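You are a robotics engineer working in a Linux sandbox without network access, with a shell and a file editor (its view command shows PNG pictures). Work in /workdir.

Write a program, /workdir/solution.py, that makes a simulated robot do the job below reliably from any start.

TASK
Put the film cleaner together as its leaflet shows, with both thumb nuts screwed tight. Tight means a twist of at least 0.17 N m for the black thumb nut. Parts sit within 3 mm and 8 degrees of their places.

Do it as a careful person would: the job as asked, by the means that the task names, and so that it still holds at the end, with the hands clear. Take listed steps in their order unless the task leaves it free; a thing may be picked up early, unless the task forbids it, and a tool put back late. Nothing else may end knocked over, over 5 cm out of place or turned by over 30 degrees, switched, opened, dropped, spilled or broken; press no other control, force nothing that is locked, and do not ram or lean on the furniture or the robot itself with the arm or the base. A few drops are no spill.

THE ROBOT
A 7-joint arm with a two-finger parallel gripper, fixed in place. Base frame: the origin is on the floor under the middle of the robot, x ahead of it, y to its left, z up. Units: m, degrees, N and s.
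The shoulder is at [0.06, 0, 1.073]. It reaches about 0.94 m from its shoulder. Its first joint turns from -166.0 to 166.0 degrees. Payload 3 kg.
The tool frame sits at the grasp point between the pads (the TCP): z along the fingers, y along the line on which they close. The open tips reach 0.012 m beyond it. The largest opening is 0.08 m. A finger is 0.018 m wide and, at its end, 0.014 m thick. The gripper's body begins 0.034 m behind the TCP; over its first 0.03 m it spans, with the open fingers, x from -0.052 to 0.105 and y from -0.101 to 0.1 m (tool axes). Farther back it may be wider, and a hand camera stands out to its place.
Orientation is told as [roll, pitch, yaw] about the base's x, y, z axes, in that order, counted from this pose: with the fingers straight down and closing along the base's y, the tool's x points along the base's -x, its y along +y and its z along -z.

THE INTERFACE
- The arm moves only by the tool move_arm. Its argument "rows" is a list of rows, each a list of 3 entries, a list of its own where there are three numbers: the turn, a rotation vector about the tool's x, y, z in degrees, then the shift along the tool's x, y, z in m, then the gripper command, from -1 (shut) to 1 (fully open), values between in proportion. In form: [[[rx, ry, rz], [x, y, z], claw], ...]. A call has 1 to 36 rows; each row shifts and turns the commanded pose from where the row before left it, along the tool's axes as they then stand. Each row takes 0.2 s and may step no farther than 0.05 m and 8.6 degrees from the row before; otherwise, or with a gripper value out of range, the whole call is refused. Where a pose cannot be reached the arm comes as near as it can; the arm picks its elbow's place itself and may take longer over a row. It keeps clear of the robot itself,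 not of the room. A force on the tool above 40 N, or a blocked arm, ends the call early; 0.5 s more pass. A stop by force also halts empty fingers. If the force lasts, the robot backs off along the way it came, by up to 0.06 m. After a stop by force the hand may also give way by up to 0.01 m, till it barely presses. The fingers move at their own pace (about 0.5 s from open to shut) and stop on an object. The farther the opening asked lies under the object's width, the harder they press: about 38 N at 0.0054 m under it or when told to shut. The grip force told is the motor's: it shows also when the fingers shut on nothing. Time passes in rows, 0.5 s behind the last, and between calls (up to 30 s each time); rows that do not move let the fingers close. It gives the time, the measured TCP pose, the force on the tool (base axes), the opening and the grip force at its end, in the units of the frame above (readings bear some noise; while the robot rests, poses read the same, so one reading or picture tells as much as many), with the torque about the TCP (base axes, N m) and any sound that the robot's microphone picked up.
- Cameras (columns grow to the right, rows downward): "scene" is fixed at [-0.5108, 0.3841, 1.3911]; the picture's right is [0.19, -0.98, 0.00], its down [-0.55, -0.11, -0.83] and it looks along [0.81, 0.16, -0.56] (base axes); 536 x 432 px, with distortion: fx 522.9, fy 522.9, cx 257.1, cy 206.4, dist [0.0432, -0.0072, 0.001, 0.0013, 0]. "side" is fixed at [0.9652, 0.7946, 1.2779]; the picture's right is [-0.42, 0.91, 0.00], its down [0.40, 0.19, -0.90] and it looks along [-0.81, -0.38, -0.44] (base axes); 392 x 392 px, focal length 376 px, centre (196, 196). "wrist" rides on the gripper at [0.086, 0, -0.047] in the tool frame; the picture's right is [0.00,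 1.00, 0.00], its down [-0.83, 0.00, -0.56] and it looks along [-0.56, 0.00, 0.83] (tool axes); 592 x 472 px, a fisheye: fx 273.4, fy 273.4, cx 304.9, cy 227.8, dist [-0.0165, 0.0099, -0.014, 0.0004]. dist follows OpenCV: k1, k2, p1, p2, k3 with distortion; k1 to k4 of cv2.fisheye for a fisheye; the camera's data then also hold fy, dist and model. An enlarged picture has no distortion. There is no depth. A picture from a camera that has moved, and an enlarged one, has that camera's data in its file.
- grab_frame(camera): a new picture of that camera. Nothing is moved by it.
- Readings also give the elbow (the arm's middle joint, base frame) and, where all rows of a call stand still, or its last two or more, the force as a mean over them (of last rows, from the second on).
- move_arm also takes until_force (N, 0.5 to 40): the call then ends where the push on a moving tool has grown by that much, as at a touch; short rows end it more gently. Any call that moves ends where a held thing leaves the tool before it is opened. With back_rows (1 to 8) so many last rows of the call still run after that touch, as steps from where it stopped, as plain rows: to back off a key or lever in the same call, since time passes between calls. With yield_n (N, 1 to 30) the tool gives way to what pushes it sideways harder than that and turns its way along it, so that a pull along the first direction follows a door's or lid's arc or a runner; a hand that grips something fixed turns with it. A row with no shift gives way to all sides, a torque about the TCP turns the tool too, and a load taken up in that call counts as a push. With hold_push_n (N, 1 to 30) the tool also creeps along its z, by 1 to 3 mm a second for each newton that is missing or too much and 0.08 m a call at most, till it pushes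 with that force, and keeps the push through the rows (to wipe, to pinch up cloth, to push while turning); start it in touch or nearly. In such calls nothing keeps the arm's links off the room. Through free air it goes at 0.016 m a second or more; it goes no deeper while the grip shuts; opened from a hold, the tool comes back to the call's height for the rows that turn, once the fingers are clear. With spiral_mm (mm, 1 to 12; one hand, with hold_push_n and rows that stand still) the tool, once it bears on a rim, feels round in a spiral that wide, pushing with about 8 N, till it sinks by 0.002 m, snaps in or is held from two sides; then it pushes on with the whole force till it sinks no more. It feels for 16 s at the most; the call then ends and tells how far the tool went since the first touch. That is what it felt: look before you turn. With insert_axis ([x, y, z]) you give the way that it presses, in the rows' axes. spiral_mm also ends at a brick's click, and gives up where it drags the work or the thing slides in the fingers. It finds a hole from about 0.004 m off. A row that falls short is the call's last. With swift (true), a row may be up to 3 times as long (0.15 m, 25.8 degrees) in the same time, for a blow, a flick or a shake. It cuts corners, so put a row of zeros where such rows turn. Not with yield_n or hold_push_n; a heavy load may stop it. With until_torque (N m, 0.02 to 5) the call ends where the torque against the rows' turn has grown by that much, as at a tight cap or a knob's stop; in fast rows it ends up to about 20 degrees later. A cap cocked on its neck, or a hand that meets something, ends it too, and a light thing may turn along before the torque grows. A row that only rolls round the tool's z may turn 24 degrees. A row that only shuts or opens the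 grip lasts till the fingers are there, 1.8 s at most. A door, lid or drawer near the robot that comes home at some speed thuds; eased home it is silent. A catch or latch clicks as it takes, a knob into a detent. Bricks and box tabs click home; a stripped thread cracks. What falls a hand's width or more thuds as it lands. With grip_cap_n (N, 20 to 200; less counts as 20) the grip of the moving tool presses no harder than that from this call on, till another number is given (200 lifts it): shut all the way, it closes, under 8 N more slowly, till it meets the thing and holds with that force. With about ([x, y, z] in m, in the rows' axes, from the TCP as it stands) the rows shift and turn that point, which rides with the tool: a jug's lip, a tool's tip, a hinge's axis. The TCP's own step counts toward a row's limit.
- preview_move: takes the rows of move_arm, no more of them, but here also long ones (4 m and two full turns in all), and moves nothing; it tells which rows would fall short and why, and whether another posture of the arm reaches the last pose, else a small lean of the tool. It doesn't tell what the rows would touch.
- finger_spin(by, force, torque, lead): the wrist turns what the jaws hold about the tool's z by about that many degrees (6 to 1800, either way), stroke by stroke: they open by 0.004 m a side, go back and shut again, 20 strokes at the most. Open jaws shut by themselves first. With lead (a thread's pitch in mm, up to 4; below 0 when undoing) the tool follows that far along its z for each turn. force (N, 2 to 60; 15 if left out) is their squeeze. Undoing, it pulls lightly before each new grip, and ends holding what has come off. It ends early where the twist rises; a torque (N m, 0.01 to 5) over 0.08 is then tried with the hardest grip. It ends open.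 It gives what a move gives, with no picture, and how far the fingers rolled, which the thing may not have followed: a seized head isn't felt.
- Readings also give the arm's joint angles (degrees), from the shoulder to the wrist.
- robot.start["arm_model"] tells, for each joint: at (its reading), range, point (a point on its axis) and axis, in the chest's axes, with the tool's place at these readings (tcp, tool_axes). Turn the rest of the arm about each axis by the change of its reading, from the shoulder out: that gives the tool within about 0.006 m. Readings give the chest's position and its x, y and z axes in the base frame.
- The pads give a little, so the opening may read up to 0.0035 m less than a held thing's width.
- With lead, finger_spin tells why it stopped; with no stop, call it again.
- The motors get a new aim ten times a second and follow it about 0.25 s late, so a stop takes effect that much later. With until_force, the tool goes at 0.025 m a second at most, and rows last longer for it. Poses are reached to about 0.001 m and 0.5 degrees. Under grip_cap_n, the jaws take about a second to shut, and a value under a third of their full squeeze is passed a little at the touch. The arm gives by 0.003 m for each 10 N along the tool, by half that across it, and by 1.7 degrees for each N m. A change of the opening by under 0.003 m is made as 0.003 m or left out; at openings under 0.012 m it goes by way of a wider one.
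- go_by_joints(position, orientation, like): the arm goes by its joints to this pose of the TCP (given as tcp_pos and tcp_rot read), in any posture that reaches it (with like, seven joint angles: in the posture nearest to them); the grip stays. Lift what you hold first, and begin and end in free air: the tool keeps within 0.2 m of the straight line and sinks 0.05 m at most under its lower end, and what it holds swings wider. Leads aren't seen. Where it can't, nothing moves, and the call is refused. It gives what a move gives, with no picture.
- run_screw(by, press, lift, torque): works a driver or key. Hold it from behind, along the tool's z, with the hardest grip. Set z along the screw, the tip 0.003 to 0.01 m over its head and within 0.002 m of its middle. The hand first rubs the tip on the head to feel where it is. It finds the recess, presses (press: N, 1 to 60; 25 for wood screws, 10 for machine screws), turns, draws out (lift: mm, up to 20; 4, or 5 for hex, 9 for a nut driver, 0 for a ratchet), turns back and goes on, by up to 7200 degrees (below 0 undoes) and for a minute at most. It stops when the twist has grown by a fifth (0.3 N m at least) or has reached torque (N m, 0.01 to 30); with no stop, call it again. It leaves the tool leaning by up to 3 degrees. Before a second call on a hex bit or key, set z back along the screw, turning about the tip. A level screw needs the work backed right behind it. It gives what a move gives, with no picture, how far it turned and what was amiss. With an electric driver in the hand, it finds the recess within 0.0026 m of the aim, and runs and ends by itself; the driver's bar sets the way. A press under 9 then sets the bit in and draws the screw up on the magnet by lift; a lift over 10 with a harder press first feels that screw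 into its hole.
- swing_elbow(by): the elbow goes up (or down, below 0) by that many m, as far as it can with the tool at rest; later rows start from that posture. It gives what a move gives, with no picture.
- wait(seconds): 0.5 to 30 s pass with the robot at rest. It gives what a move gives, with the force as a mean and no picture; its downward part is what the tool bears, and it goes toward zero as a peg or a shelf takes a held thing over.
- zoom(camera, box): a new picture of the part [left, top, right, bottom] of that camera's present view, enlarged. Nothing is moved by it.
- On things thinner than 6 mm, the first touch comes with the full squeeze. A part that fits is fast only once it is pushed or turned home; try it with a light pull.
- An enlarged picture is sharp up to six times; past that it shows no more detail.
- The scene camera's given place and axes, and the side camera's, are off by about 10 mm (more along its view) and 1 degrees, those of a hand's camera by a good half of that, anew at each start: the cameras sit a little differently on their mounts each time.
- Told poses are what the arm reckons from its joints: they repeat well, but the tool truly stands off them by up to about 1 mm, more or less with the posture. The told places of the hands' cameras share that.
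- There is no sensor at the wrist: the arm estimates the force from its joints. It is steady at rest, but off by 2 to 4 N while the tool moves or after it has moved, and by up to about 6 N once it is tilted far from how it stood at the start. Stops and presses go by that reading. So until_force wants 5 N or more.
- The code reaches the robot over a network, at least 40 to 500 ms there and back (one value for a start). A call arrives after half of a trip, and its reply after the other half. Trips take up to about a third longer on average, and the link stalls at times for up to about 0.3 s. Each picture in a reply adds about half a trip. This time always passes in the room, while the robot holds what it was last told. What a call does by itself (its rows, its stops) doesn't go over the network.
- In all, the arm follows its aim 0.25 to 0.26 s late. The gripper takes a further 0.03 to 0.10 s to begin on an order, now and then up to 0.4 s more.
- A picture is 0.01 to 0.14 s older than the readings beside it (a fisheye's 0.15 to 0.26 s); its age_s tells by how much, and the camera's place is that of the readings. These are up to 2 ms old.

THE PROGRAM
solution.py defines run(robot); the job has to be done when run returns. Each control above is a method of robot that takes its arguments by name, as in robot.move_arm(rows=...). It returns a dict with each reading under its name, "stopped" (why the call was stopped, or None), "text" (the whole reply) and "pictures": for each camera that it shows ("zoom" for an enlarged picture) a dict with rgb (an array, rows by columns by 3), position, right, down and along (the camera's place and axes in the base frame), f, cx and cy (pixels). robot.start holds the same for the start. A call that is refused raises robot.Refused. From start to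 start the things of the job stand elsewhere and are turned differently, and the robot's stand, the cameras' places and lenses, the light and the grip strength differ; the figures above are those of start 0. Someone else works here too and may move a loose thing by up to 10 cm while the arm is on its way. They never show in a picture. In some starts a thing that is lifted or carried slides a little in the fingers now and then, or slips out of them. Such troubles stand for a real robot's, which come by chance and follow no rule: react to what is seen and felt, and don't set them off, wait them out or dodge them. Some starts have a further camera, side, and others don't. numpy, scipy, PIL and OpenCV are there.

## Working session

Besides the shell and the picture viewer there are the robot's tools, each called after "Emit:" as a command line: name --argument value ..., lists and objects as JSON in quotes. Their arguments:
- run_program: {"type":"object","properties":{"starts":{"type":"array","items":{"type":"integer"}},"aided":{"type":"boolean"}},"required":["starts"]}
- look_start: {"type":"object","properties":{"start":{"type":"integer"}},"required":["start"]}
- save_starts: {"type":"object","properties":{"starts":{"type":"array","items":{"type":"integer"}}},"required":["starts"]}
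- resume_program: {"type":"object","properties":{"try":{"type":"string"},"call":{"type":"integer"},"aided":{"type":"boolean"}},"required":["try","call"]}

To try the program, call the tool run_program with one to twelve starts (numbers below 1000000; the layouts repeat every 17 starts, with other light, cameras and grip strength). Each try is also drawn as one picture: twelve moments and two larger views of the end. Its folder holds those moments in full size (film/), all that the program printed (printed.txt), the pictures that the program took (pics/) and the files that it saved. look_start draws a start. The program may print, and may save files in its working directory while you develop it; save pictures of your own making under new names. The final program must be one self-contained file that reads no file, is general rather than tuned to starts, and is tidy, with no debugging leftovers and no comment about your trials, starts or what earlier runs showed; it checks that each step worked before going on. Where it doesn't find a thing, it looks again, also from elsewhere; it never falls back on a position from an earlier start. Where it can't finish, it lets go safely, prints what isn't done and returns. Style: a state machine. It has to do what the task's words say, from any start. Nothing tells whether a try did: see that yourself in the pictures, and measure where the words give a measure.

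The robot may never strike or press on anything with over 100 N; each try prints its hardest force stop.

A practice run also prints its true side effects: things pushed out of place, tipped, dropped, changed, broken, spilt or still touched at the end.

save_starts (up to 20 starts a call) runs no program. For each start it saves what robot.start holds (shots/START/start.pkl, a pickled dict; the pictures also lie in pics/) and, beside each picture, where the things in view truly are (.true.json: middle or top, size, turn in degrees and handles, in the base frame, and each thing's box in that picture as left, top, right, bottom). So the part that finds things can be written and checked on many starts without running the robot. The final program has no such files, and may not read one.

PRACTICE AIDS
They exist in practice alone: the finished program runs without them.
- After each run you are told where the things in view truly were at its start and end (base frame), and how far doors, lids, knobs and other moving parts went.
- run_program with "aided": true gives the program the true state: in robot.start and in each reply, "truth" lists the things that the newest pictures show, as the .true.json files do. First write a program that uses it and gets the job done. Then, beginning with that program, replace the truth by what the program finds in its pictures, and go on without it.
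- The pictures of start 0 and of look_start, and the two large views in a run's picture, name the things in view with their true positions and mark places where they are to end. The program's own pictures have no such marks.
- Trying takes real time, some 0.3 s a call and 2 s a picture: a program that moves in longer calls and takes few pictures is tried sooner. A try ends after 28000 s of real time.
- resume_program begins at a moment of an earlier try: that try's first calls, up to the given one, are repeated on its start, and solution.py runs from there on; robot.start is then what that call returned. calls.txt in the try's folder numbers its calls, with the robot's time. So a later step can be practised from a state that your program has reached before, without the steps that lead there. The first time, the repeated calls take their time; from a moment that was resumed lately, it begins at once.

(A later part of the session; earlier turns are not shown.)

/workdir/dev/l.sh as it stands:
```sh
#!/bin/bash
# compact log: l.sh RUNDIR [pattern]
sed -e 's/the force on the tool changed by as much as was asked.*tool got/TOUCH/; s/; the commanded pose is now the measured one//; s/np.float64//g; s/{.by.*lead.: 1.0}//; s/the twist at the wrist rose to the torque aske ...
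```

```bash
cd /workdir && show(){ n=$(grep -n "$2" runs/$1/log.txt | head -1 | cut -d: -f1); mkdir -p /tmp/x; sed -n "$((n-$3)),$((n+$4))p" runs/$1/log.txt > /tmp/x/log.txt; echo "== $1"; bash dev/l.sh /tmp/x . 200; }; show 034_start51 "lowered, 77" 12 6; show 034_start110 "lowered, 17" 6 5; show 034_start119 "grip: \|row 6: the held" 1 0 ; grep -n "!!" runs/034_start119/log.txt | cut -c1-100; head -12 runs/034_start51/log.txt | cut -c1-200
```

```text
== 034_start51
[ 36 63] found 9 in 4 views 2.6s: blue [105 -70 11] | blue [-54 55 11] | white [ 316 -150 13] | white [162 169 13] | yellow [ 3 88 4] | red [311 203 12] | red [ 31 155 13] | black [266 135 7] | black 
[ 36 63] task white seats=True cost 0.8 play 16 w 26 hold [-12.0 0.0 2.7] tool [ 327.3 -153.6 15.7] z[ 0.0 0.0 -100.0] cam -16 6.7s
[ 40 79] near 0.93 moved [-0.2 -0.8 0.2] 0.2 ERR [ 0.9 -0.9 2.1] dyaw 0.6 ttilt 6
[ 42 81] near 0.91 moved [-0.2 -0.7 0.2] 0.2 ERR [ 1.0 -0.8 2.1] dyaw 0.6 ttilt 6
[ 46 86] held 0.89 moved [-0.1 0.2 -0.6] rot [-0.0 -0.0 -0.5] gap 0.0252 43.1 ERR [ 1.4 -1.1 2.4] dyaw -0.3 ttilt 6
[ 49 95] held 0.91 moved [-0.2 0.6 0.1] rot [0.0 0.0 0.0] gap 0.0252 43.3 ERR [ 1.4 -2.0 2.2] dyaw 0.3 ttilt 36
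[ 49 95] frame 0.35 [ 0.3 -0.4 -0.1] rot [0.0 0.0 0.0]
[ 51 98] > move_arm {'until_force': 12} stopped in row 5: TOUCH F [0.8, -5.0, 4.8] gap 0.0254 tcp [ 13.0 -1.6 116.1]
[ 51 98] lowered, 77.8 above; err [ 0.4 -0.6 77.8] [ 0.1 0.1 -0.5] F [ 0.8 -5.0 4.8] [12.5 -0.9 38.3] z[ 0.0 50.0 -86.6] cam -0
[ 54 101] held 0.91 moved [-0.0 -0.6 0.1] rot [-0.0 -0.0 0.2] gap 0.0252 43.0 ERR [ 0.8 -2.7 2.4] dyaw -0.1 ttilt 36
[ 54 101] frame 0.82 [ 0.2 -1.8 -0.3] rot [0.0 0.0 0.0]
[ 57 109] lowered, 0.2 above; err [-0.6 -0.1 0.2] [-0.1 -0.3 0.0] F [0.9 0.4 1.5] [12.4 -2.8 38.9] z[ 0.0 50.0 -86.6] cam -0
[ 66 125] frame 0.90 [-0.5 -0.4 -0.2] rot [ 0.0 -0.0 0.0]
[ 66 125] frame 0.89 [-0.0 -0.5 -0.2] rot [ 0.0 -0.0 -0.0]
== 034_start110
[266 457] held 1.00 moved [-0.0 0.3 0.6] rot [ 0.2 -0.1 -0.4] gap 0.0255 32.4 ERR [ 0.6 -1.0 -0.1] dyaw -0.5 ttilt 0
[269 467] held 0.90 moved [-1.2 1.1 1.6] rot [0.1 0.6 0.3] gap 0.0255 31.9 ERR [-2.3 -1.2 -0.0] dyaw -0.3 ttilt 1
[269 467] frame 0.84 [-0.6 0.1 0.2] rot [ 0.0 -0.0 -0.0]
[271 470] > move_arm {'until_force': 12} stopped in row 4: TOUCH F [0.2, -0.8, 3.7] gap 0.0255 tcp [ 92.1 1.6 163.1]
[271 470] lowered, 17.1 above; err [ 0.3 0.2 17.1] [ 0.1 -0.0 0.1] F [ 0.7 -0.4 3.7] [ 91.8 1.4 146.0] z[ -0.9 -0.5 -100.0] cam -0
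[274 472] held 0.98 moved [ 0.2 -0.1 -0.0] rot [-0.1 0.2 0.0] gap 0.0255 32.1 ERR [-2.2 -1.2 -1.1] dyaw 0.2 ttilt 1
[274 472] frame 0.83 [-0.2 -0.1 0.1] rot [ 0.0 -0.0 -0.0]
[277 477] lowered, 0.7 above; err [-0.9 0.1 0.7] [-0.1 -0.1 -0.3] F [-4.5 0.2 2.2] [ 92.0 1.1 145.5] z[ -1.3 -0.3 -100.0] cam -0
[286 488] frame 0.89 [ 0.1 0.5 -0.9] rot [ 0.0 -0.0 -0.1]
== 034_start119
[361 647] > move_arm {} stopped in row 6: the held thing left the tool F [0.1, 0.3, 1.6] gap 0.0 tcp [ -30.8 -107.8 110.1]
70:[143   264]   !! Setback('the arm stopped: stopped in row 3: the held thing left the tool; the co
145:[295   530]   !! Setback('the arm stopped: stopped in row 3: the held thing left the tool; the c
181:[361   647]   !! Setback('the arm stopped: stopped in row 6: the held thing left the tool; the c
295:[625  1220]   !! Setback('the arm stopped: stopped in row 16: the held thing left the tool; the 
326:[684  1325]   !! Setback('the arm stopped: stopped in row 6: the held thing left the tool; the c
[  0     0] FREE_ARM 0
[  6    22]    > go_by_joints {'position': [0.0773281107963173, 0.04693817421235955, 1.323], 'like': [69.84517011185484, -76.48349034477515, -0.005012703634510226, 128.15921349256382, -0.0103194168525
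[  7    25] FIND_FRAME 0
[ 10    25]   spot 0.64 [ 92.0 564.0] 0 0.4s
[ 10    25]   spot 0.70 [108.0 560.0] 0 0.4s
[ 10    25]   spot 0.67 [ 84.0 552.0] 0 0.4s
[ 10    25] CALIBRATE 0
[ 13    30]   spot 0.72 [106.0 560.0] 2 0.1s
[ 27    47]   spot 0.74 [104.0 560.0] 1 0.0s
[ 27    47]   spot 0.49 [102.0 562.0] 0 0.1s
[ 27    47]   calib 0.82 [101.0 559.4 741.9] 0.15 mount [1.8 1.9 8.0] rot [0.2 0.5 0.4] shoulder [ -42.4 -559.3  331.1] 3.3s
[ 27    47] SURVEY 0
```

```bash
cd /workdir && wc -l src/*.py && cat src/e_arm.py
```

```text
   221 src/a_geom.py
   184 src/b_models.py
   145 src/c_view.py
   108 src/d0_fit.py
   327 src/d1_find.py
   193 src/e_arm.py
   415 src/f_plan.py
   552 src/g_job.py
  2145 total


# ---------------------------------------------------------------- the arm

ARM_LENGTH, WRIST_BACK, WRIST_ASIDE = 0.719, 0.207, 0.088


class Setback(Exception):
    """A step did not work; the state machine decides what to do about it."""


class OutOfReach(Setback):
    """The arm fell short of a pose without touching anything."""


class Arm:
    """Moves in base-frame poses. Every move starts from the measured pose, so that errors do not add up."""

    def __init__(self, robot):
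        self.robot = robot
        self.reading = robot.start
        self.claw = 1.0
        model = robot.start["arm_model"]
        chest = shift(*robot.start["chest position"])
        chest[:3, :3] = np.transpose(robot.start["chest axes"])
        self.joint_points = apply(chest, model["point"])
        self.joint_axes = unit(np.array(model["axis"]) @ chest[:3, :3].T)
        self.rest_angles = np.array(model["at"])
        self.limits = np.array(model["range"])
        self.rest_pose = self.pose
        self.shoulder = self.joint_points[0]

    @property
    def pose(self):
        pose = shift(*self.reading["tcp_pos"])
        pose[:3, :3] = Rotation.from_euler("xyz", self.reading["tcp_rot"], degrees=True).as_matrix()
        return pose @ FINGERS_DOWN

    @property
    def gap(self):
        return self.reading["finger_gap"]

    @property
    def force(self):
        return np.array(self.reading["wrist_force"])

    def forward(self, angles):
        """The tool's pose at these joint angles, its Jacobian, and where the joints are."""
        chain, points, axes = np.eye(4), [], []
        for point, axis, angle in zip(self.joint_points, self.joint_axes, angles - self.rest_angles):
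            points.append(apply(chain, point))
            axes.append(chain[:3, :3] @ axis)
            link = turn(axis, angle)
            link[:3, 3] = point - link[:3, :3] @ point
            chain = chain @ link
        tool = chain @ self.rest_pose
        return tool, np.c_[np.cross(axes, tool[:3, 3] - points), axes].T, points

    def split(self, pose):
        """A pose's lean (a rotation vector) and its yaw, unwrapped as the last joint has it."""
        axis = np.cross(-Z, pose[:3, 2])
        lean = unit(axis) * np.arccos(np.clip(-pose[2, 2], -1, 1))
        yaw = heading(-(twist([0, 0, 0, *-lean]) @ pose)[:3, 0])
        middle = self.easy_yaw(pose[:3, 3])
        return lean, middle + wrapped(yaw - middle)

    def easy_yaw(self, point):
        """The yaw at which the last joint is in the middle of its range."""
        return self.bearing(point) - self.limits[6].mean()

    def off_centre(self, pose):
        return self.easy_yaw(pose[:3, 3]) - self.split(pose)[1]

    def beyond(self, pose):
        """A quick test for poses that are too far off for the outstretched arm."""
        x, y, z = apply(inverse(pose), self.shoulder)
        return np.hypot(z + WRIST_BACK, np.hypot(x, y) - WRIST_ASIDE) > ARM_LENGTH

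    def bearing(self, point):
        return heading(point - self.shoulder)

    def around(self, bearing, radius, height):
        """The easiest downward pose at a bearing, a distance and a height from the shoulder."""
        point = self.shoulder + [*radius * turn(Z, bearing)[:2, 0], height]
        return downward(point, self.easy_yaw(point))

    def comfortable(self, point):
        """The pose at a point's height and bearing that is at an easy distance."""
        return self.around(self.bearing(point), 0.55, point[2] - self.shoulder[2])

    def posture(self, pose):
        """The joint angles of the plain, elbow-up posture at a pose, or None if there is none."""
        bearing = self.bearing(pose[:3, 3])
        angles = np.array([bearing, 30.0, 0.0, 115.0, 0.0, 35.0, bearing - self.split(pose)[1]])
        ease = np.array([1.0, 1.0, 0.3, 1.0, 0.3, 1.0, 1.0])
        for _ in range(20):
            tool, jacobian, _ = self.forward(angles)
            error = np.r_[pose[:3, 3] - tool[:3, 3], tool[:3, :3] @ np.radians(rotation_between(tool, pose))]
            if np.abs(error).max() < 1e-3:
                return angles
            step = ease * jacobian.T.dot(np.linalg.solve(jacobian * ease @ jacobian.T + 2e-5 * np.eye(6), error))
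            angles = angles + np.degrees(step) / max(1.0, np.abs(step).max() / 0.5)
        return None

    def forearm(self, pose):
        """Where the wrist and the elbow are at a pose, or None if it is not well within reach."""
        angles = self.posture(pose)
        if angles is None or np.any(angles - self.limits[:, 0] < [5, 5, 5, 25, 15, 8, 14]) \
                or np.any(self.limits[:, 1] - angles < [5, 5, 5, 3, 15, 8, 14]):
            return None
        joints = self.forward(angles)[2]
        return joints[5], joints[3]

    def twisted(self):
        """Whether the joints have drifted far from the plain posture."""
        angles = self.posture(self.pose)
        return angles is None or np.abs(angles - self.reading["joint angles"]).max() > 55

    def lift_elbow(self):
        joints = self.forearm(self.pose)
        if joints is not None and joints[1][2] > self.reading["elbow"][2] + 0.012:
            self.reading = self.robot.swing_elbow(by=0.4)

    def take_posture(self, pose):
        """Goes by the joints to the plain posture at a downward pose. This needs free air all round."""
        self.reading = self.robot.go_by_joints(position=pose[:3, 3].tolist(), like=self.posture(pose).tolist(),
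                                               orientation=[0.0, 0.0, heading(-pose[:3, 0])])

    def between(self, start, end, stride=0.04):
        """Poses from start to end, no more than one row apart."""
        (lean0, yaw0), (lean1, yaw1) = self.split(start), self.split(end)
        angle = np.hypot(np.degrees(np.linalg.norm(lean1 - lean0)), yaw1 - yaw0)
        if angle_between(start, end) < 3.0:
            yaw1, angle = yaw0 + wrapped(yaw1 - yaw0), 0.0
        count = int(max(distance(start, end) / stride, angle / 7.0)) + 1
        return [twist([*(start[:3, 3] * (1 - s) + end[:3, 3] * s), *(lean0 * (1 - s) + lean1 * s)])
                @ downward(np.zeros(3), yaw0 * (1 - s) + yaw1 * s)
                for s in np.arange(1, count + 1) / count]

    def send(self, rows, **options):
        self.reading = self.robot.move_arm(rows=rows, **options)
        return self.reading["stopped"]

    def still(self, count=1):
        return [[[0.0, 0.0, 0.0], [0.0, 0.0, 0.0], self.claw]] * count

    def rows(self, poses):
        return [[rotation_between(a, b).tolist(), (inverse(a) @ b)[:3, 3].tolist(), self.claw]
                for a, b in itertools.pairwise(poses)]

    def barred(self, goal):
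        """Whether the robot's own body is in the way of a straight move."""
        rows = self.rows([self.pose] + self.between(self.pose, goal))[:36]
        return "robot's body" in self.robot.preview_move(rows=rows)["text"]

    def follow(self, goals, stride=0.04, **options):
        """Goes through the goals in straight lines. Returns why it stopped early, if it did."""
        poses = [self.pose]
        for goal in goals:
            if distance(poses[-1], goal) > 0.0003 or angle_between(poses[-1], goal) > 0.3:
                poses += self.between(poses[-1], goal, stride) + [goal]
        rows = self.rows(poses)
        for first in range(0, len(rows), 36):
            stopped = self.send(rows[first:first + 36], **options)
            aim = poses[min(first + 36, len(rows))]
            if stopped or distance(aim, self.pose) > 0.008 or angle_between(aim, self.pose) > 4:
                return stopped or "it fell short"
        return None

    def go(self, *goals, stride=0.04, **options):
        stopped = self.follow(goals, stride, **options)
        if stopped:
            raise (Setback if self.reading["stopped"] else OutOfReach)(f"the arm stopped: {stopped}")

    def open_to(self, gap):
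        self.claw = float(np.clip(gap / 0.04 - 1, -1, 1))
        self.send(self.still())

    def shut(self, force):
        self.claw = -1.0
        self.send(self.still(), grip_cap_n=force)
        self.send(self.still())

    def roll(self, degrees, count=1, **options):
        """Turns the downward tool about its own axis, row by row. Returns the twist against that turn."""
        self.send([[[0.0, 0.0, degrees], [0.0, 0.0, 0.0], self.claw]] * count, **options)
        return self.reading["torque"][2]

    def spin(self, degrees, torque):
        """Screws down what is between the jaws. Returns why it stopped early, if it did."""
        self.reading = self.robot.finger_spin(by=degrees, force=20, torque=torque, lead=1000 * THREAD_PITCH)
        self.claw = self.gap / 0.04 - 1
        return self.reading["stopped"]
```

```bash
cd /workdir && sed -n 1,420p src/g_job.py
```

```text
# ---------------------------------------------------------------- the job

class State(enum.Enum):
    FREE_ARM = enum.auto()
    FIND_FRAME = enum.auto()
    CALIBRATE = enum.auto()
    SURVEY = enum.auto()
    PLAN = enum.auto()
    EXAMINE = enum.auto()
    APPROACH = enum.auto()
    SHOVE = enum.auto()
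    GRIP = enum.auto()
    SET_DOWN = enum.auto()
    SEAT = enum.auto()
    START_THREAD = enum.auto()
    SPIN_DOWN = enum.auto()
    TIGHTEN = enum.auto()
    CHECK_SEAT = enum.auto()
    RECOVER = enum.auto()
    FINAL_CHECK = enum.auto()
    GIVE_UP = enum.auto()
    END = enum.auto()


FULL_SQUEEZE = 200
NUT_GAP = 0.036
LEAST_TWIST, TWIST, MOST_TWIST = 0.20, 0.22, 0.30
MOST_SETBACKS, MOST_PLANS = 14, 40

# Where the camera goes to look over the bench, and what it faces there (x and y on the frame).
LOOKOUTS = [((-0.06, -0.12), (-0.02, 0.0)), ((0.30, -0.12), (0.28, -0.04)),
            ((0.29, 0.13), (0.30, 0.13)), ((0.0, 0.13), (0.02, 0.10))]
MORE_LOOKOUTS = [((-0.16, 0.05), (-0.05, 0.04)), ((0.12, 0.0), (0.10, 0.04)), ((0.10, -0.20), (0.06, -0.05)),
                 ((0.40, 0.05), (0.34, 0.15)), ((0.16, 0.20), (0.10, 0.10))]


class Job:
    """The state machine. Each state is the method of its name, and returns the next state."""

    def __init__(self, robot):
        self.robot, self.arm = robot, Arm(robot)
        self.camera = Camera(robot, self.arm)
        self.frame = self.leaflet = None
        self.home = self.arm.pose
        self.seated, self.loose, self.examined = [], [], []
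        self.task = None        # what is being picked up, and how
        self.held = None        # the part in the fingers, posed in the tool's frame
        self.target = None      # the nut to tighten
        self.offered = False    # whether a part may have reached its seat since the last check
        self.borne = 0.0        # the greatest twist that the present nut has borne
        self.failed = []        # poses of the tool at which a grasp went wrong
        self.mirages = []       # parts that a closer look did not bear out
        self.setbacks = self.plans = self.fumbles = 0
        self.dice = np.random.default_rng(0)

    def run(self):
        state = State.FREE_ARM
        while state is not State.END:
            try:
                state = getattr(self, state.name.lower())()
            except (Setback, self.robot.Refused) as trouble:
                print(f"{state.name.lower().replace('_', ' ')}: {trouble}")
                self.setbacks += 1
                state = State.RECOVER if self.setbacks <= MOST_SETBACKS else State.GIVE_UP

    # ------------------------------------------------------------ helpers

    @property
    def step(self):
        return STEPS[len(self.seated)]

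    @property
    def enough(self):
        """The score that a close-up has to reach. It sinks with each setback, for poor light's sake."""
        return max(0.3, 0.58 - 0.04 * self.setbacks)

    def others(self, part=None):
        return [other for other in self.seated + self.loose if other is not part]

    def fixtures(self):
        fixed = [(shape, self.frame) for shape in (FRAME, FITTINGS, NEIGHBOURS)]
        return fixed + [(LEAFLET, self.frame @ BENCH_BACK if self.leaflet is None else self.leaflet)]

    def space(self, without=None):
        return Space(self.arm, self.frame, self.fixtures() + bodies(self.others(without)))

    def hidden(self, without=None):
        return hider(self.fixtures() + bodies(self.others(without)))

    def route(self, goal):
        gap = self.arm.gap if self.held else max(self.arm.gap, 0.04 * (1 + self.arm.claw))
        return self.space().route(self.arm.pose, goal, gap, self.held)

    def travel(self, goal):
        """Goes over everything to a goal. A twisted arm is first set straight, high above the bench."""
        arm, stride = self.arm, 0.03 if self.held else 0.04
        if arm.twisted():
            high = arm.comfortable(np.r_[goal[:2, 3], self.frame[2, 3] + 0.33])
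            arm.lift_elbow()
            arm.follow(self.route(high), stride)
            if arm.pose[2, 3] > high[2, 3] - 0.12:
                with contextlib.suppress(self.robot.Refused):
                    arm.take_posture(high)
            if self.held and not self.holding():
                raise Setback("the part has left the fingers")
        arm.go(*self.route(goal), stride=stride)
        arm.lift_elbow()

    def visit(self, goal):
        """Travels to a goal that can be done without. Returns whether the arm got there."""
        with contextlib.suppress(OutOfReach):
            self.travel(goal)
            return True
        return False

    def look_from(self, eye, target):
        """Brings the camera near the eye. Returns whether there is a way to."""
        pose = self.space().lookout(eye, target, self.camera.mount)
        return pose is not None and self.visit(pose)

    def look_around(self, points, hidden, count=2):
        """Enlarged pictures of some points from different sides."""
        target, space, options = points.mean(axis=0), self.space(), []
        turned = self.dice.uniform(0, 45) if self.setbacks else 0.0
        for azimuth in np.arange(0, 360, 45) + turned:
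            eye = target + self.frame[:3, :3] @ turn(Z, azimuth)[:3, 0] * 0.2
            eye[2] = max(space.top + 0.24, target[2] + 0.16)
            pose = space.lookout(eye, target, self.camera.mount)
            if pose is not None:
                sight = Sight(pose, self.camera.mount, self.arm.gap)
                seen = 1 - hidden(sight, points).mean()
                options.append((seen - 0.2 * distance(pose, self.arm.pose), pose, unit(sight.eye - target)))
        views, sides = [], []
        while options and len(views) < count:
            best = max(options, key=lambda option: option[0] - sum(max(0.0, option[2] @ side - 0.5) for side in sides))
            options = [option for option in options if option is not best]
            if self.visit(best[1]):
                views.append(self.camera.close(points))
                sides.append(best[2])
        if not views:
            raise Setback("there is no place to look from")
        return views

    def replace(self, part, better):
        self.loose = [better if other is part else other for other in self.loose]

    def holding(self):
        return self.arm.claw == -1 and self.arm.gap > 0.003

    def see_held(self, extra=()):
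        """Measures how the part sits in the fingers. Returns the picture."""
        if not self.holding():
            raise Setback("the fingers are empty")
        kind, tool = self.held.kind, self.arm.pose
        view = self.camera.close(np.vstack([apply(tool @ self.held.pose, kind.shape.hull), *extra]))
        find = find_held(view, self.held, tool, self.hidden())
        if find.score < self.enough - 0.15:
            raise Setback(f"the {kind.name} is not seen in the fingers")
        self.held = Part(kind, inverse(tool) @ find.part.pose)
        return view

    def lower(self, goal, force):
        """Goes down till a goal or a touch. Returns how far above the goal it ended."""
        if self.arm.pose[2, 3] - goal[2, 3] > 0.006:
            self.arm.follow([raised(goal, 0.005)], 0.005, until_force=force)
        if self.arm.pose[2, 3] - goal[2, 3] < 0.006:
            self.arm.follow([goal], 0.0015, until_force=force)
        if not self.holding():
            raise Setback("the part has left the fingers")
        return self.arm.pose[2, 3] - goal[2, 3]

    def let_go(self):
        self.held = None
        self.arm.open_to(self.task.grasp.width + RELEASE_PLAY)
        self.arm.send(self.arm.still())

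    def withdraw(self):
        self.arm.go(backed(self.arm.pose, 0.02), stride=0.007)
        self.arm.go(backed(self.arm.pose, 0.03), stride=0.02)

    def off_seat(self, views, step, before):
        """The part at a step's seat, and how far (m) and how askew (degrees) it is from that seat."""
        seat = self.frame @ step.pose
        for view in views:
            anchor(view, self.frame, hider(bodies(before + [Part(step.kind, seat)])))
        find = find_seated(views, step.kind, seat, hider([(FRAME, self.frame)] + bodies(before)))
        offset = inverse(seat) @ find.part.pose
        askew = slant(offset[:3, 2]) if step.kind is NUT else angle_between(offset, np.eye(4))
        return find, offset[:3, 3], askew

    # ------------------------------------------------------------ finding out what is where

    def free_arm(self):
        """An arm that lies behind the mast on the robot's stand goes round it, and tucks in to swing past it."""
        arm, bearing = self.arm, self.arm.bearing(self.arm.rest_pose[:3, 3])
        side = np.sign(bearing)
        front = arm.around(bearing - 50 * side, 0.45, 0.05)
        if abs(bearing) > 60 and arm.barred(front):
            for turned, radius, height in ((abs(bearing) + 5, 0.6, 0.08), (150, 0.55, 0.12), (175, 0.48, 0.2),
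                                           (175, 0.05, 0.25)):
                arm.follow([arm.around(turned * side, radius, height)], 0.02)
            arm.take_posture(arm.around(bearing - 50 * side, 0.05, 0.25))
            arm.go(front)
            self.home = front
        return State.FIND_FRAME

    def find_frame(self):
        if self.setbacks:
            yaw = self.arm.split(self.home)[1] + self.dice.uniform(-45, 45)
            self.arm.follow([downward(self.home[:3, 3] + self.dice.uniform(-0.1, 0.1, 3) * [1, 1, 0], yaw)])
        views = [View(self.robot.grab_frame(camera=name)["pictures"][name]) for name in self.robot.start["pictures"]]
        scores, places = zip(*(spot_frame(view, (0, 0), 0.9, 0.004, range(0, 180, 6)) for view in views))
        agreed = [sum(score * (distance(place, other) < 0.07) for score, other in zip(scores, places)) + own
                  for own, place in zip(scores, places)]
        frame = places[int(np.argmax(agreed))]
        if max(scores) < 0.15:
            raise Setback("the frame is not in sight")
        self.frame = frame @ turn(Z, 180 if apply(inverse(frame), self.arm.shoulder)[1] > 0 else 0)
        return State.CALIBRATE

    def calibrate(self):
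        self.arm.open_to(0.08)
        wides, closes = [], []
        for eye, target in (((0.0, -0.10, 0.36), (0.0, -0.02, 0.0)), ((0.15, 0.02, 0.33), (0.12, 0.04, 0.0))):
            if not self.look_from(apply(self.frame, eye), apply(self.frame, target)):
                raise Setback("there is no place to look from")
            wides.append(self.camera.wide())
            if len(wides) == 1:
                yaws = heading(self.frame[:3, 0]) + np.arange(-12, 12.1, 1.5)
                score, self.frame = spot_frame(wides[0], self.frame[:2, 3], 0.25, 0.002, yaws)
                if score < 0.2:
                    raise Setback("the frame is not where it seemed to be")
        for yaw in (180, 90, 0):
            self.travel(self.frame @ downward([0.0, 0.0, 0.22], yaw))
            wides.append(self.camera.wide())
            closes.append(self.camera.close(apply(self.frame, FRAME.hull)))
        self.arm.open_to(0.04)
        fingers = self.camera.close(apply(self.arm.pose, FingerEdges(0.04).points), 0.018)
        self.arm.open_to(0.08)
        frame, support = self.camera.calibrate(self.frame, wides, closes, fingers)
        if support < self.enough + 0.07 or abs(frame[2, 3] - BENCH_HEIGHT) > 0.003 + 0.002 * self.setbacks:
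            self.camera.mount = self.camera.told_mount
            raise Setback("the pictures of the frame do not agree")
        self.frame = frame
        self.camera.learn_bench(wides[0], frame)
        return State.SURVEY

    def survey(self):
        self.arm.open_to(0.08)
        views = []
        for lookouts in (LOOKOUTS, MORE_LOOKOUTS):
            for eye, target in lookouts:
                eye = np.r_[eye + self.dice.uniform(-0.03, 0.03, 2) * bool(self.setbacks), 0.33]
                if self.look_from(apply(self.frame, eye), apply(self.frame, [*target, 0.0])):
                    views.append(self.camera.wide())
            if self.leaflet is None:
                leaflet, contrast = find_leaflet(views, self.frame)
                if contrast < 0.15:
                    raise Setback("the leaflet is not in sight")
                self.leaflet = leaflet
            self.loose, self.examined = find_parts(views, self.frame, self.leaflet, self.seated, self.mirages), []
            if len(self.loose) + len(self.seated) == len(STEPS):
                break
        if not any(part.kind is self.step.kind for part in self.loose):
            raise Setback(f"no {self.step.kind.name} is in sight")
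        return State.PLAN

    def in_the_way(self, part):
        """Whether a loose part blocks the present step, or would be shut in by it."""
        step = Part(self.step.kind, self.frame @ self.step.pose)
        x, y, z = apply(inverse(self.frame), part.pose[:3, 3])
        if abs(x) > 0.22 or abs(y) > 0.17:
            return False
        alone = Space(self.arm, self.frame, bodies([part]))
        if z > 0.05 or any(alone.room(step.kind.shape, raised(step.pose, up)) < 0.003 for up in (0.0, 0.015, 0.03)):
            return True
        if step.kind in SMALL:
            return False
        spaces = (Space(self.arm, self.frame, self.fixtures() + bodies(self.seated + more)) for more in ([step], []))
        costs = (min((grasp.cost for grasp in itertools.islice(space.grasps(part), 3)), default=99) for space in spaces)
        later = next(costs)
        return later > 4 and later > next(costs) + 2.5

    def topmost(self, part):
        """The part itself or, if it is covered, the loose part that lies on it."""
        for other in self.others(part)[len(self.seated):]:
            alone = Space(self.arm, self.frame, bodies([other]))
            lifts = (alone.room(part.kind.shape, raised(part.pose, up)) for up in (0.006, 0.011, 0.018, 0.028))
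            if other.pose[2, 3] > part.pose[2, 3] and any(room < -0.0025 for room in lifts):
                return self.topmost(other)
        return part

    def taking(self, part, seats=False):
        """A task that takes a part away. A block or nut first needs a closer look, a task with no grasp."""
        if part.kind in SMALL and not any(part is other for other in self.examined):
            return Task(2.0, part, None, False)
        step = self.step if seats and part.kind is self.step.kind else None
        return self.space(part).task(part, step, self.failed, rank_of(part))

    def making_room(self, part):
        """A task that moves a part's neighbours, if only they keep the hand from it, or else shoves the part."""
        fixed = self.fixtures() + bodies(self.seated)
        bare = Space(self.arm, self.frame, fixed)
        task = bare.task(part, None, self.failed, rank_of(part))
        for other in self.others(part)[len(self.seated):] if task else ():
            if not Space(self.arm, self.frame, fixed + bodies([other])).grasp(part, task.grasp.hold, task.grasp.width):
                clearing = self.taking(self.topmost(other))
                if clearing:
                    return clearing
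        return self.space(part).shove(part, bare, self.dice)

    def plan(self):
        self.plans += 1
        if self.plans > MOST_PLANS:
            return State.GIVE_UP
        wanted = [part for part in self.loose if part.kind is self.step.kind]
        for part in wanted:
            if part.kind is NUT and distance(part.pose, self.frame @ self.step.pose) < 0.009:
                self.target = part
                return State.SPIN_DOWN
        blockers = [part for part in self.loose if self.in_the_way(part)]
        for choices, seats in ((blockers, len(blockers) == 1), (wanted, True)):
            parts = [self.topmost(part) for part in choices]
            tasks = [self.taking(part, seats and (choices is wanted or part is blockers[0])) for part in parts]
            if not any(tasks):
                tasks = [self.making_room(part) for part in parts]
            if any(tasks):
                self.task = min(filter(None, tasks), key=lambda task: task.cost)
                return State.APPROACH if self.task.grasp else State.EXAMINE
        raise Setback(f"there is no way to take the {self.step.kind.name}")

    def examine(self):
        part, hidden = self.task.part, self.hidden(self.task.part)
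        views = self.look_around(apply(part.pose, part.kind.core), hidden)
        find = find_lie(views, part, hidden, self.space(part).floating)
        if find.score < self.enough:
            self.mirages.append(part)
            raise Setback(f"the {part.kind.name} is not where it was")
        self.replace(part, find.part)
        self.examined.append(find.part)
        return State.PLAN

    # ------------------------------------------------------------ moving a part

    def approach(self):
        part, grasp = self.task.part, self.task.grasp
        self.failed.append(part.pose @ grasp.hold)
        self.arm.open_to(grasp.gap)
        self.travel(backed(part.pose @ grasp.hold, FIRST_LOOK))
        hidden, views, found = self.hidden(part), [], part
        for back in (FIRST_LOOK, LAST_LOOK):
            self.arm.go(backed(found.pose @ grasp.hold, back), stride=0.02)
            views.append(self.camera.close(apply(found.pose, part.kind.shape.hull)))
            found = find_near(views, part, hidden).part
            if match(views[-1:], found, hidden, (0.001,), (0.0003,) * 3 + (0.3,) * 3).score < self.enough:
                raise Setback(f"the {part.kind.name} is not where it was")
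        self.replace(part, found)
        self.task = self.task._replace(part=found)
        return State.GRIP if self.task.shove is None else State.SHOVE

    def shove(self):
        """Pushes a part that cannot be taken where it lies to a place with more room."""
        tool = self.task.part.pose @ self.task.grasp.hold
        tool = raised(tool, max(0.0, 0.0015 - self.space().height(planned_hand(0.0), tool)))
        if self.arm.follow([tool], 0.005, until_force=8) and distance(self.arm.pose, tool) > 0.002:
            raise Setback(f"the hand met something on its way to the {self.task.part.kind.name}")
        self.arm.follow([shift(*self.task.shove) @ tool], 0.005, until_force=12)
        self.arm.go(shift(*-0.004 * unit(self.task.shove)) @ self.arm.pose, stride=0.004)
        self.withdraw()
        return State.SURVEY

    def grip(self):
        part, grasp = self.task.part, self.task.grasp
        tool = part.pose @ grasp.hold
        tool = raised(tool, max(0.0, 0.001 - self.space().height(planned_hand(grasp.gap), tool)))
        self.failed[-1] = tool
        if self.arm.follow([tool], 0.005, until_force=9) and distance(self.arm.pose, tool) > 0.002:
            raise Setback(f"the hand met something on its way to the {part.kind.name}")
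        self.arm.shut(FULL_SQUEEZE)
        if part.kind in SMALL and not fits(grasp.width, self.arm.gap):
            grasp = squared(part.kind, grasp, self.arm.gap)
            self.task = self.task._replace(grasp=grasp)
        if not fits(grasp.width, self.arm.gap):
            raise Setback(f"the fingers did not close on the {part.kind.name}")
        self.loose = self.others(part)[len(self.seated):]
        self.held, self.fumbles = Part(part.kind, inverse(grasp.hold)), 0
        try:
            self.see_held()
        except Setback:
            self.held = None
            raise
        self.arm.go(raised(self.arm.pose, 0.025), stride=0.005, until_force=15)
        self.failed.pop()
        return State.SEAT if self.task.seats else State.SET_DOWN

    def set_down(self):
        kind, width = self.held.kind, self.task.grasp.width
        step = self.step if kind is self.step.kind else None
        placing = self.space().staging(kind, inverse(self.held.pose), width, step)
        if placing is None:
            raise Setback(f"there is no place to lay the {kind.name}")
        self.travel(raised(placing.pose, placing.entry) @ inverse(self.held.pose))
        with contextlib.suppress(Setback):
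            self.see_held()
        tool = placing.pose @ inverse(self.held.pose)
        tool = raised(tool, max(-0.0005, -self.space().height(planned_hand(width), tool)))
        self.arm.go(raised(tool, placing.entry), stride=0.01)
        self.lower(tool, 6)
        self.let_go()
        self.loose.append(Part(kind, placing.pose))
        self.withdraw()
        return State.SURVEY

    def seat(self):
        step, width, near = self.step, self.task.grasp.width, None
        seat = apply(self.frame @ step.pose, step.kind.shape.hull)
        for attempt in range(4):
            placing = self.space().seating(step, inverse(self.held.pose), width, near)
```

```bash
cd /workdir && sed -n 420,560p src/g_job.py
```

```text
            placing = self.space().seating(step, inverse(self.held.pose), width, near)
            if placing is None:
                return State.SET_DOWN
            near = raised(placing.pose, placing.entry) @ inverse(self.held.pose)
            if attempt == 0:
                self.travel(raised(near, 0.008))
            else:
                self.arm.go(raised(near, 0.004), stride=0.01)
            before = self.held.pose
            view = self.see_held([seat])
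            if distance(before, self.held.pose) > 0.003 or angle_between(before, self.held.pose) > 4:
                continue
            load = Part(step.kind, self.arm.pose @ self.held.pose)
            frame, _, _ = align([view], FRAME, self.frame, hider(bodies(self.others() + [load])),
                                (0.002, 0.0015, 0.001, 0.0007), (0.0006, 0.0006, 0.0003, 0.02, 0.02, 0.05))
            tool = frame @ inverse(self.frame) @ placing.pose @ inverse(self.held.pose)
            self.offered = True
            self.arm.go(raised(tool, placing.entry), stride=0.005)
            if step.kind is NUT:
                self.lower(raised(tool, 0.005), 5)
                return State.START_THREAD
            if self.lower(raised(tool, -0.0003), 12) < 0.0035:
                self.let_go()
                self.withdraw()
                return State.CHECK_SEAT
            self.arm.go(raised(tool, placing.entry), stride=0.006)
        raise Setback(f"the {step.kind.name} does not go in")

    def start_thread(self):
        """Presses the nut onto its stud, feeling round for it if need be, and gives it a first turn."""
        arm, seat = self.arm, self.frame @ self.step.pose
        if (arm.pose @ self.held.pose)[2, 3] - seat[2, 3] > 0.0075:
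            arm.send(arm.still(6), hold_push_n=6, spiral_mm=2)
        offset = apply(inverse(seat), (arm.pose @ self.held.pose)[:3, 3])
        if offset[2] > 0.0085 or np.hypot(*offset[:2]) > 0.004:
            raise Setback("the nut did not find its stud")
        if self.holding():
            arm.send(arm.still(3), hold_push_n=5)
            arm.roll(7.5, 18, hold_push_n=5, until_torque=MOST_TWIST, about=[*self.held.pose[:2, 3].tolist(), 0.0])
        if not self.holding():
            raise Setback("the nut has left the fingers")
        self.target = Part(NUT, arm.pose @ self.held.pose)
        self.let_go()
        return State.SPIN_DOWN

    def spin_down(self):
        """Spins the nut down its stud till the twist stops the wrist."""
        arm, seat = self.arm, self.frame @ self.step.pose
        tool = downward([*self.target.pose[:2, 3], seat[2, 3] + 0.009], arm.easy_yaw(seat[:3, 3]))
        arm.open_to(NUT_GAP)
        if distance(arm.pose, tool) > 0.012:
            self.travel(raised(tool, 0.025))
            arm.go(tool, stride=0.004, until_force=8)
        arm.go(tool, stride=0.004)
        for _ in range(int((self.target.pose[2, 3] - seat[2, 3]) / THREAD_PITCH) + 3):
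            if arm.spin(360, TWIST):
                break
            arm.go(raised(arm.pose, tool[2, 3] - arm.pose[2, 3]), stride=0.004)
        return State.TIGHTEN

    def tighten(self):
        """Turns the nut on by small steps with the full squeeze, and measures the twist that it bears."""
        arm = self.arm
        arm.open_to(NUT_GAP)
        arm.roll(-7.5, 14)
        idle = np.mean([arm.roll(1.5) for _ in range(4)])
        push = arm.force
        arm.shut(FULL_SQUEEZE)
        twists, self.borne = [], 0.0
        while len(twists) < 30 and self.borne < MOST_TWIST and np.linalg.norm(arm.force - push) < 15:
            twists.append(arm.roll(2.5) - idle)
            self.borne = max(self.borne, sum(twists[-4:]) / 4)
        arm.open_to(NUT_GAP)
        self.withdraw()
        return State.CHECK_SEAT

    def check_seat(self):
        step = self.step
        self.arm.open_to(0.08)
        seat = Part(step.kind, self.frame @ step.pose)
        views = self.look_around(apply(seat.pose, step.kind.core), self.hidden())
        find, offset, askew = self.off_seat(views, step, self.seated)
        self.offered = False
        if find.score > self.enough - 0.05 and askew < 7.5 and np.hypot(*offset[:2]) < 0.0026:
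            if -0.003 < offset[2] < 0.002 and (step.kind is not NUT or self.borne > LEAST_TWIST):
                self.seated.append(seat)
                self.setbacks, self.plans, self.failed, self.borne = 0, 0, [], 0.0
                return State.SURVEY if len(self.seated) < len(STEPS) else State.FINAL_CHECK
            if step.kind is NUT and offset[2] < 0.008:
                self.target, self.setbacks, self.offered = find.part, self.setbacks + 1, True
                return State.SPIN_DOWN if self.setbacks <= MOST_SETBACKS else State.GIVE_UP
        print(f"check seat: the {step.kind.name} is not in its place")
        return State.SURVEY

    # ------------------------------------------------------------ setbacks and the end

    def recover(self):
        """Frees the hand, and finds the state to go on from."""
        if self.camera.bench is None:
            return State.FREE_ARM
        if self.held and self.holding():
            self.fumbles += 1
            self.arm.follow([raised(self.arm.pose, 0.015)], 0.005, until_force=15)
            if self.fumbles < 5:
                return State.SEAT if self.task.seats and self.fumbles < 2 else State.SET_DOWN
            self.arm.follow([raised(self.arm.pose, self.frame[2, 3] - self.arm.pose[2, 3])], 0.005, until_force=6)
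        self.held = None
        if self.arm.claw == -1 and self.arm.gap > 0.003:
            self.arm.open_to(self.arm.gap + RELEASE_PLAY)
        self.arm.follow([backed(self.arm.pose, 0.05)], 0.01)
        self.travel(self.space().climb(self.arm.pose, self.frame[2, 3] + 0.22)[-1])
        return State.CHECK_SEAT if self.offered else State.SURVEY

    def final_check(self):
        """Looks at the whole once more, which also takes the hand clear of it."""
        views = self.look_around(apply(self.frame, FRAME.hull), hider([]), 3)
        missing = [part.kind.name for part in self.seated if filled(views, part, self.hidden(part)) < 0.3]
        print("Not seen in its place at the last look: " + ", ".join(missing) if missing
              else "The film cleaner is put together, and both thumb nuts are tight.")
        return State.END

    def give_up(self):
        with contextlib.suppress(Setback, self.robot.Refused):
            if self.held and self.holding():
                self.arm.follow([raised(self.arm.pose, self.frame[2, 3] - self.arm.pose[2, 3])], 0.005, until_force=6)
            self.arm.open_to(min(0.08, self.arm.gap + RELEASE_PLAY))
            self.arm.follow([backed(self.arm.pose, 0.05), raised(backed(self.arm.pose, 0.05), 0.08)], 0.01)
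        print("Not done: " + ", ".join(step.kind.name for step in STEPS[len(self.seated):]))
        return State.END


def run(robot):
    Job(robot).run()
```

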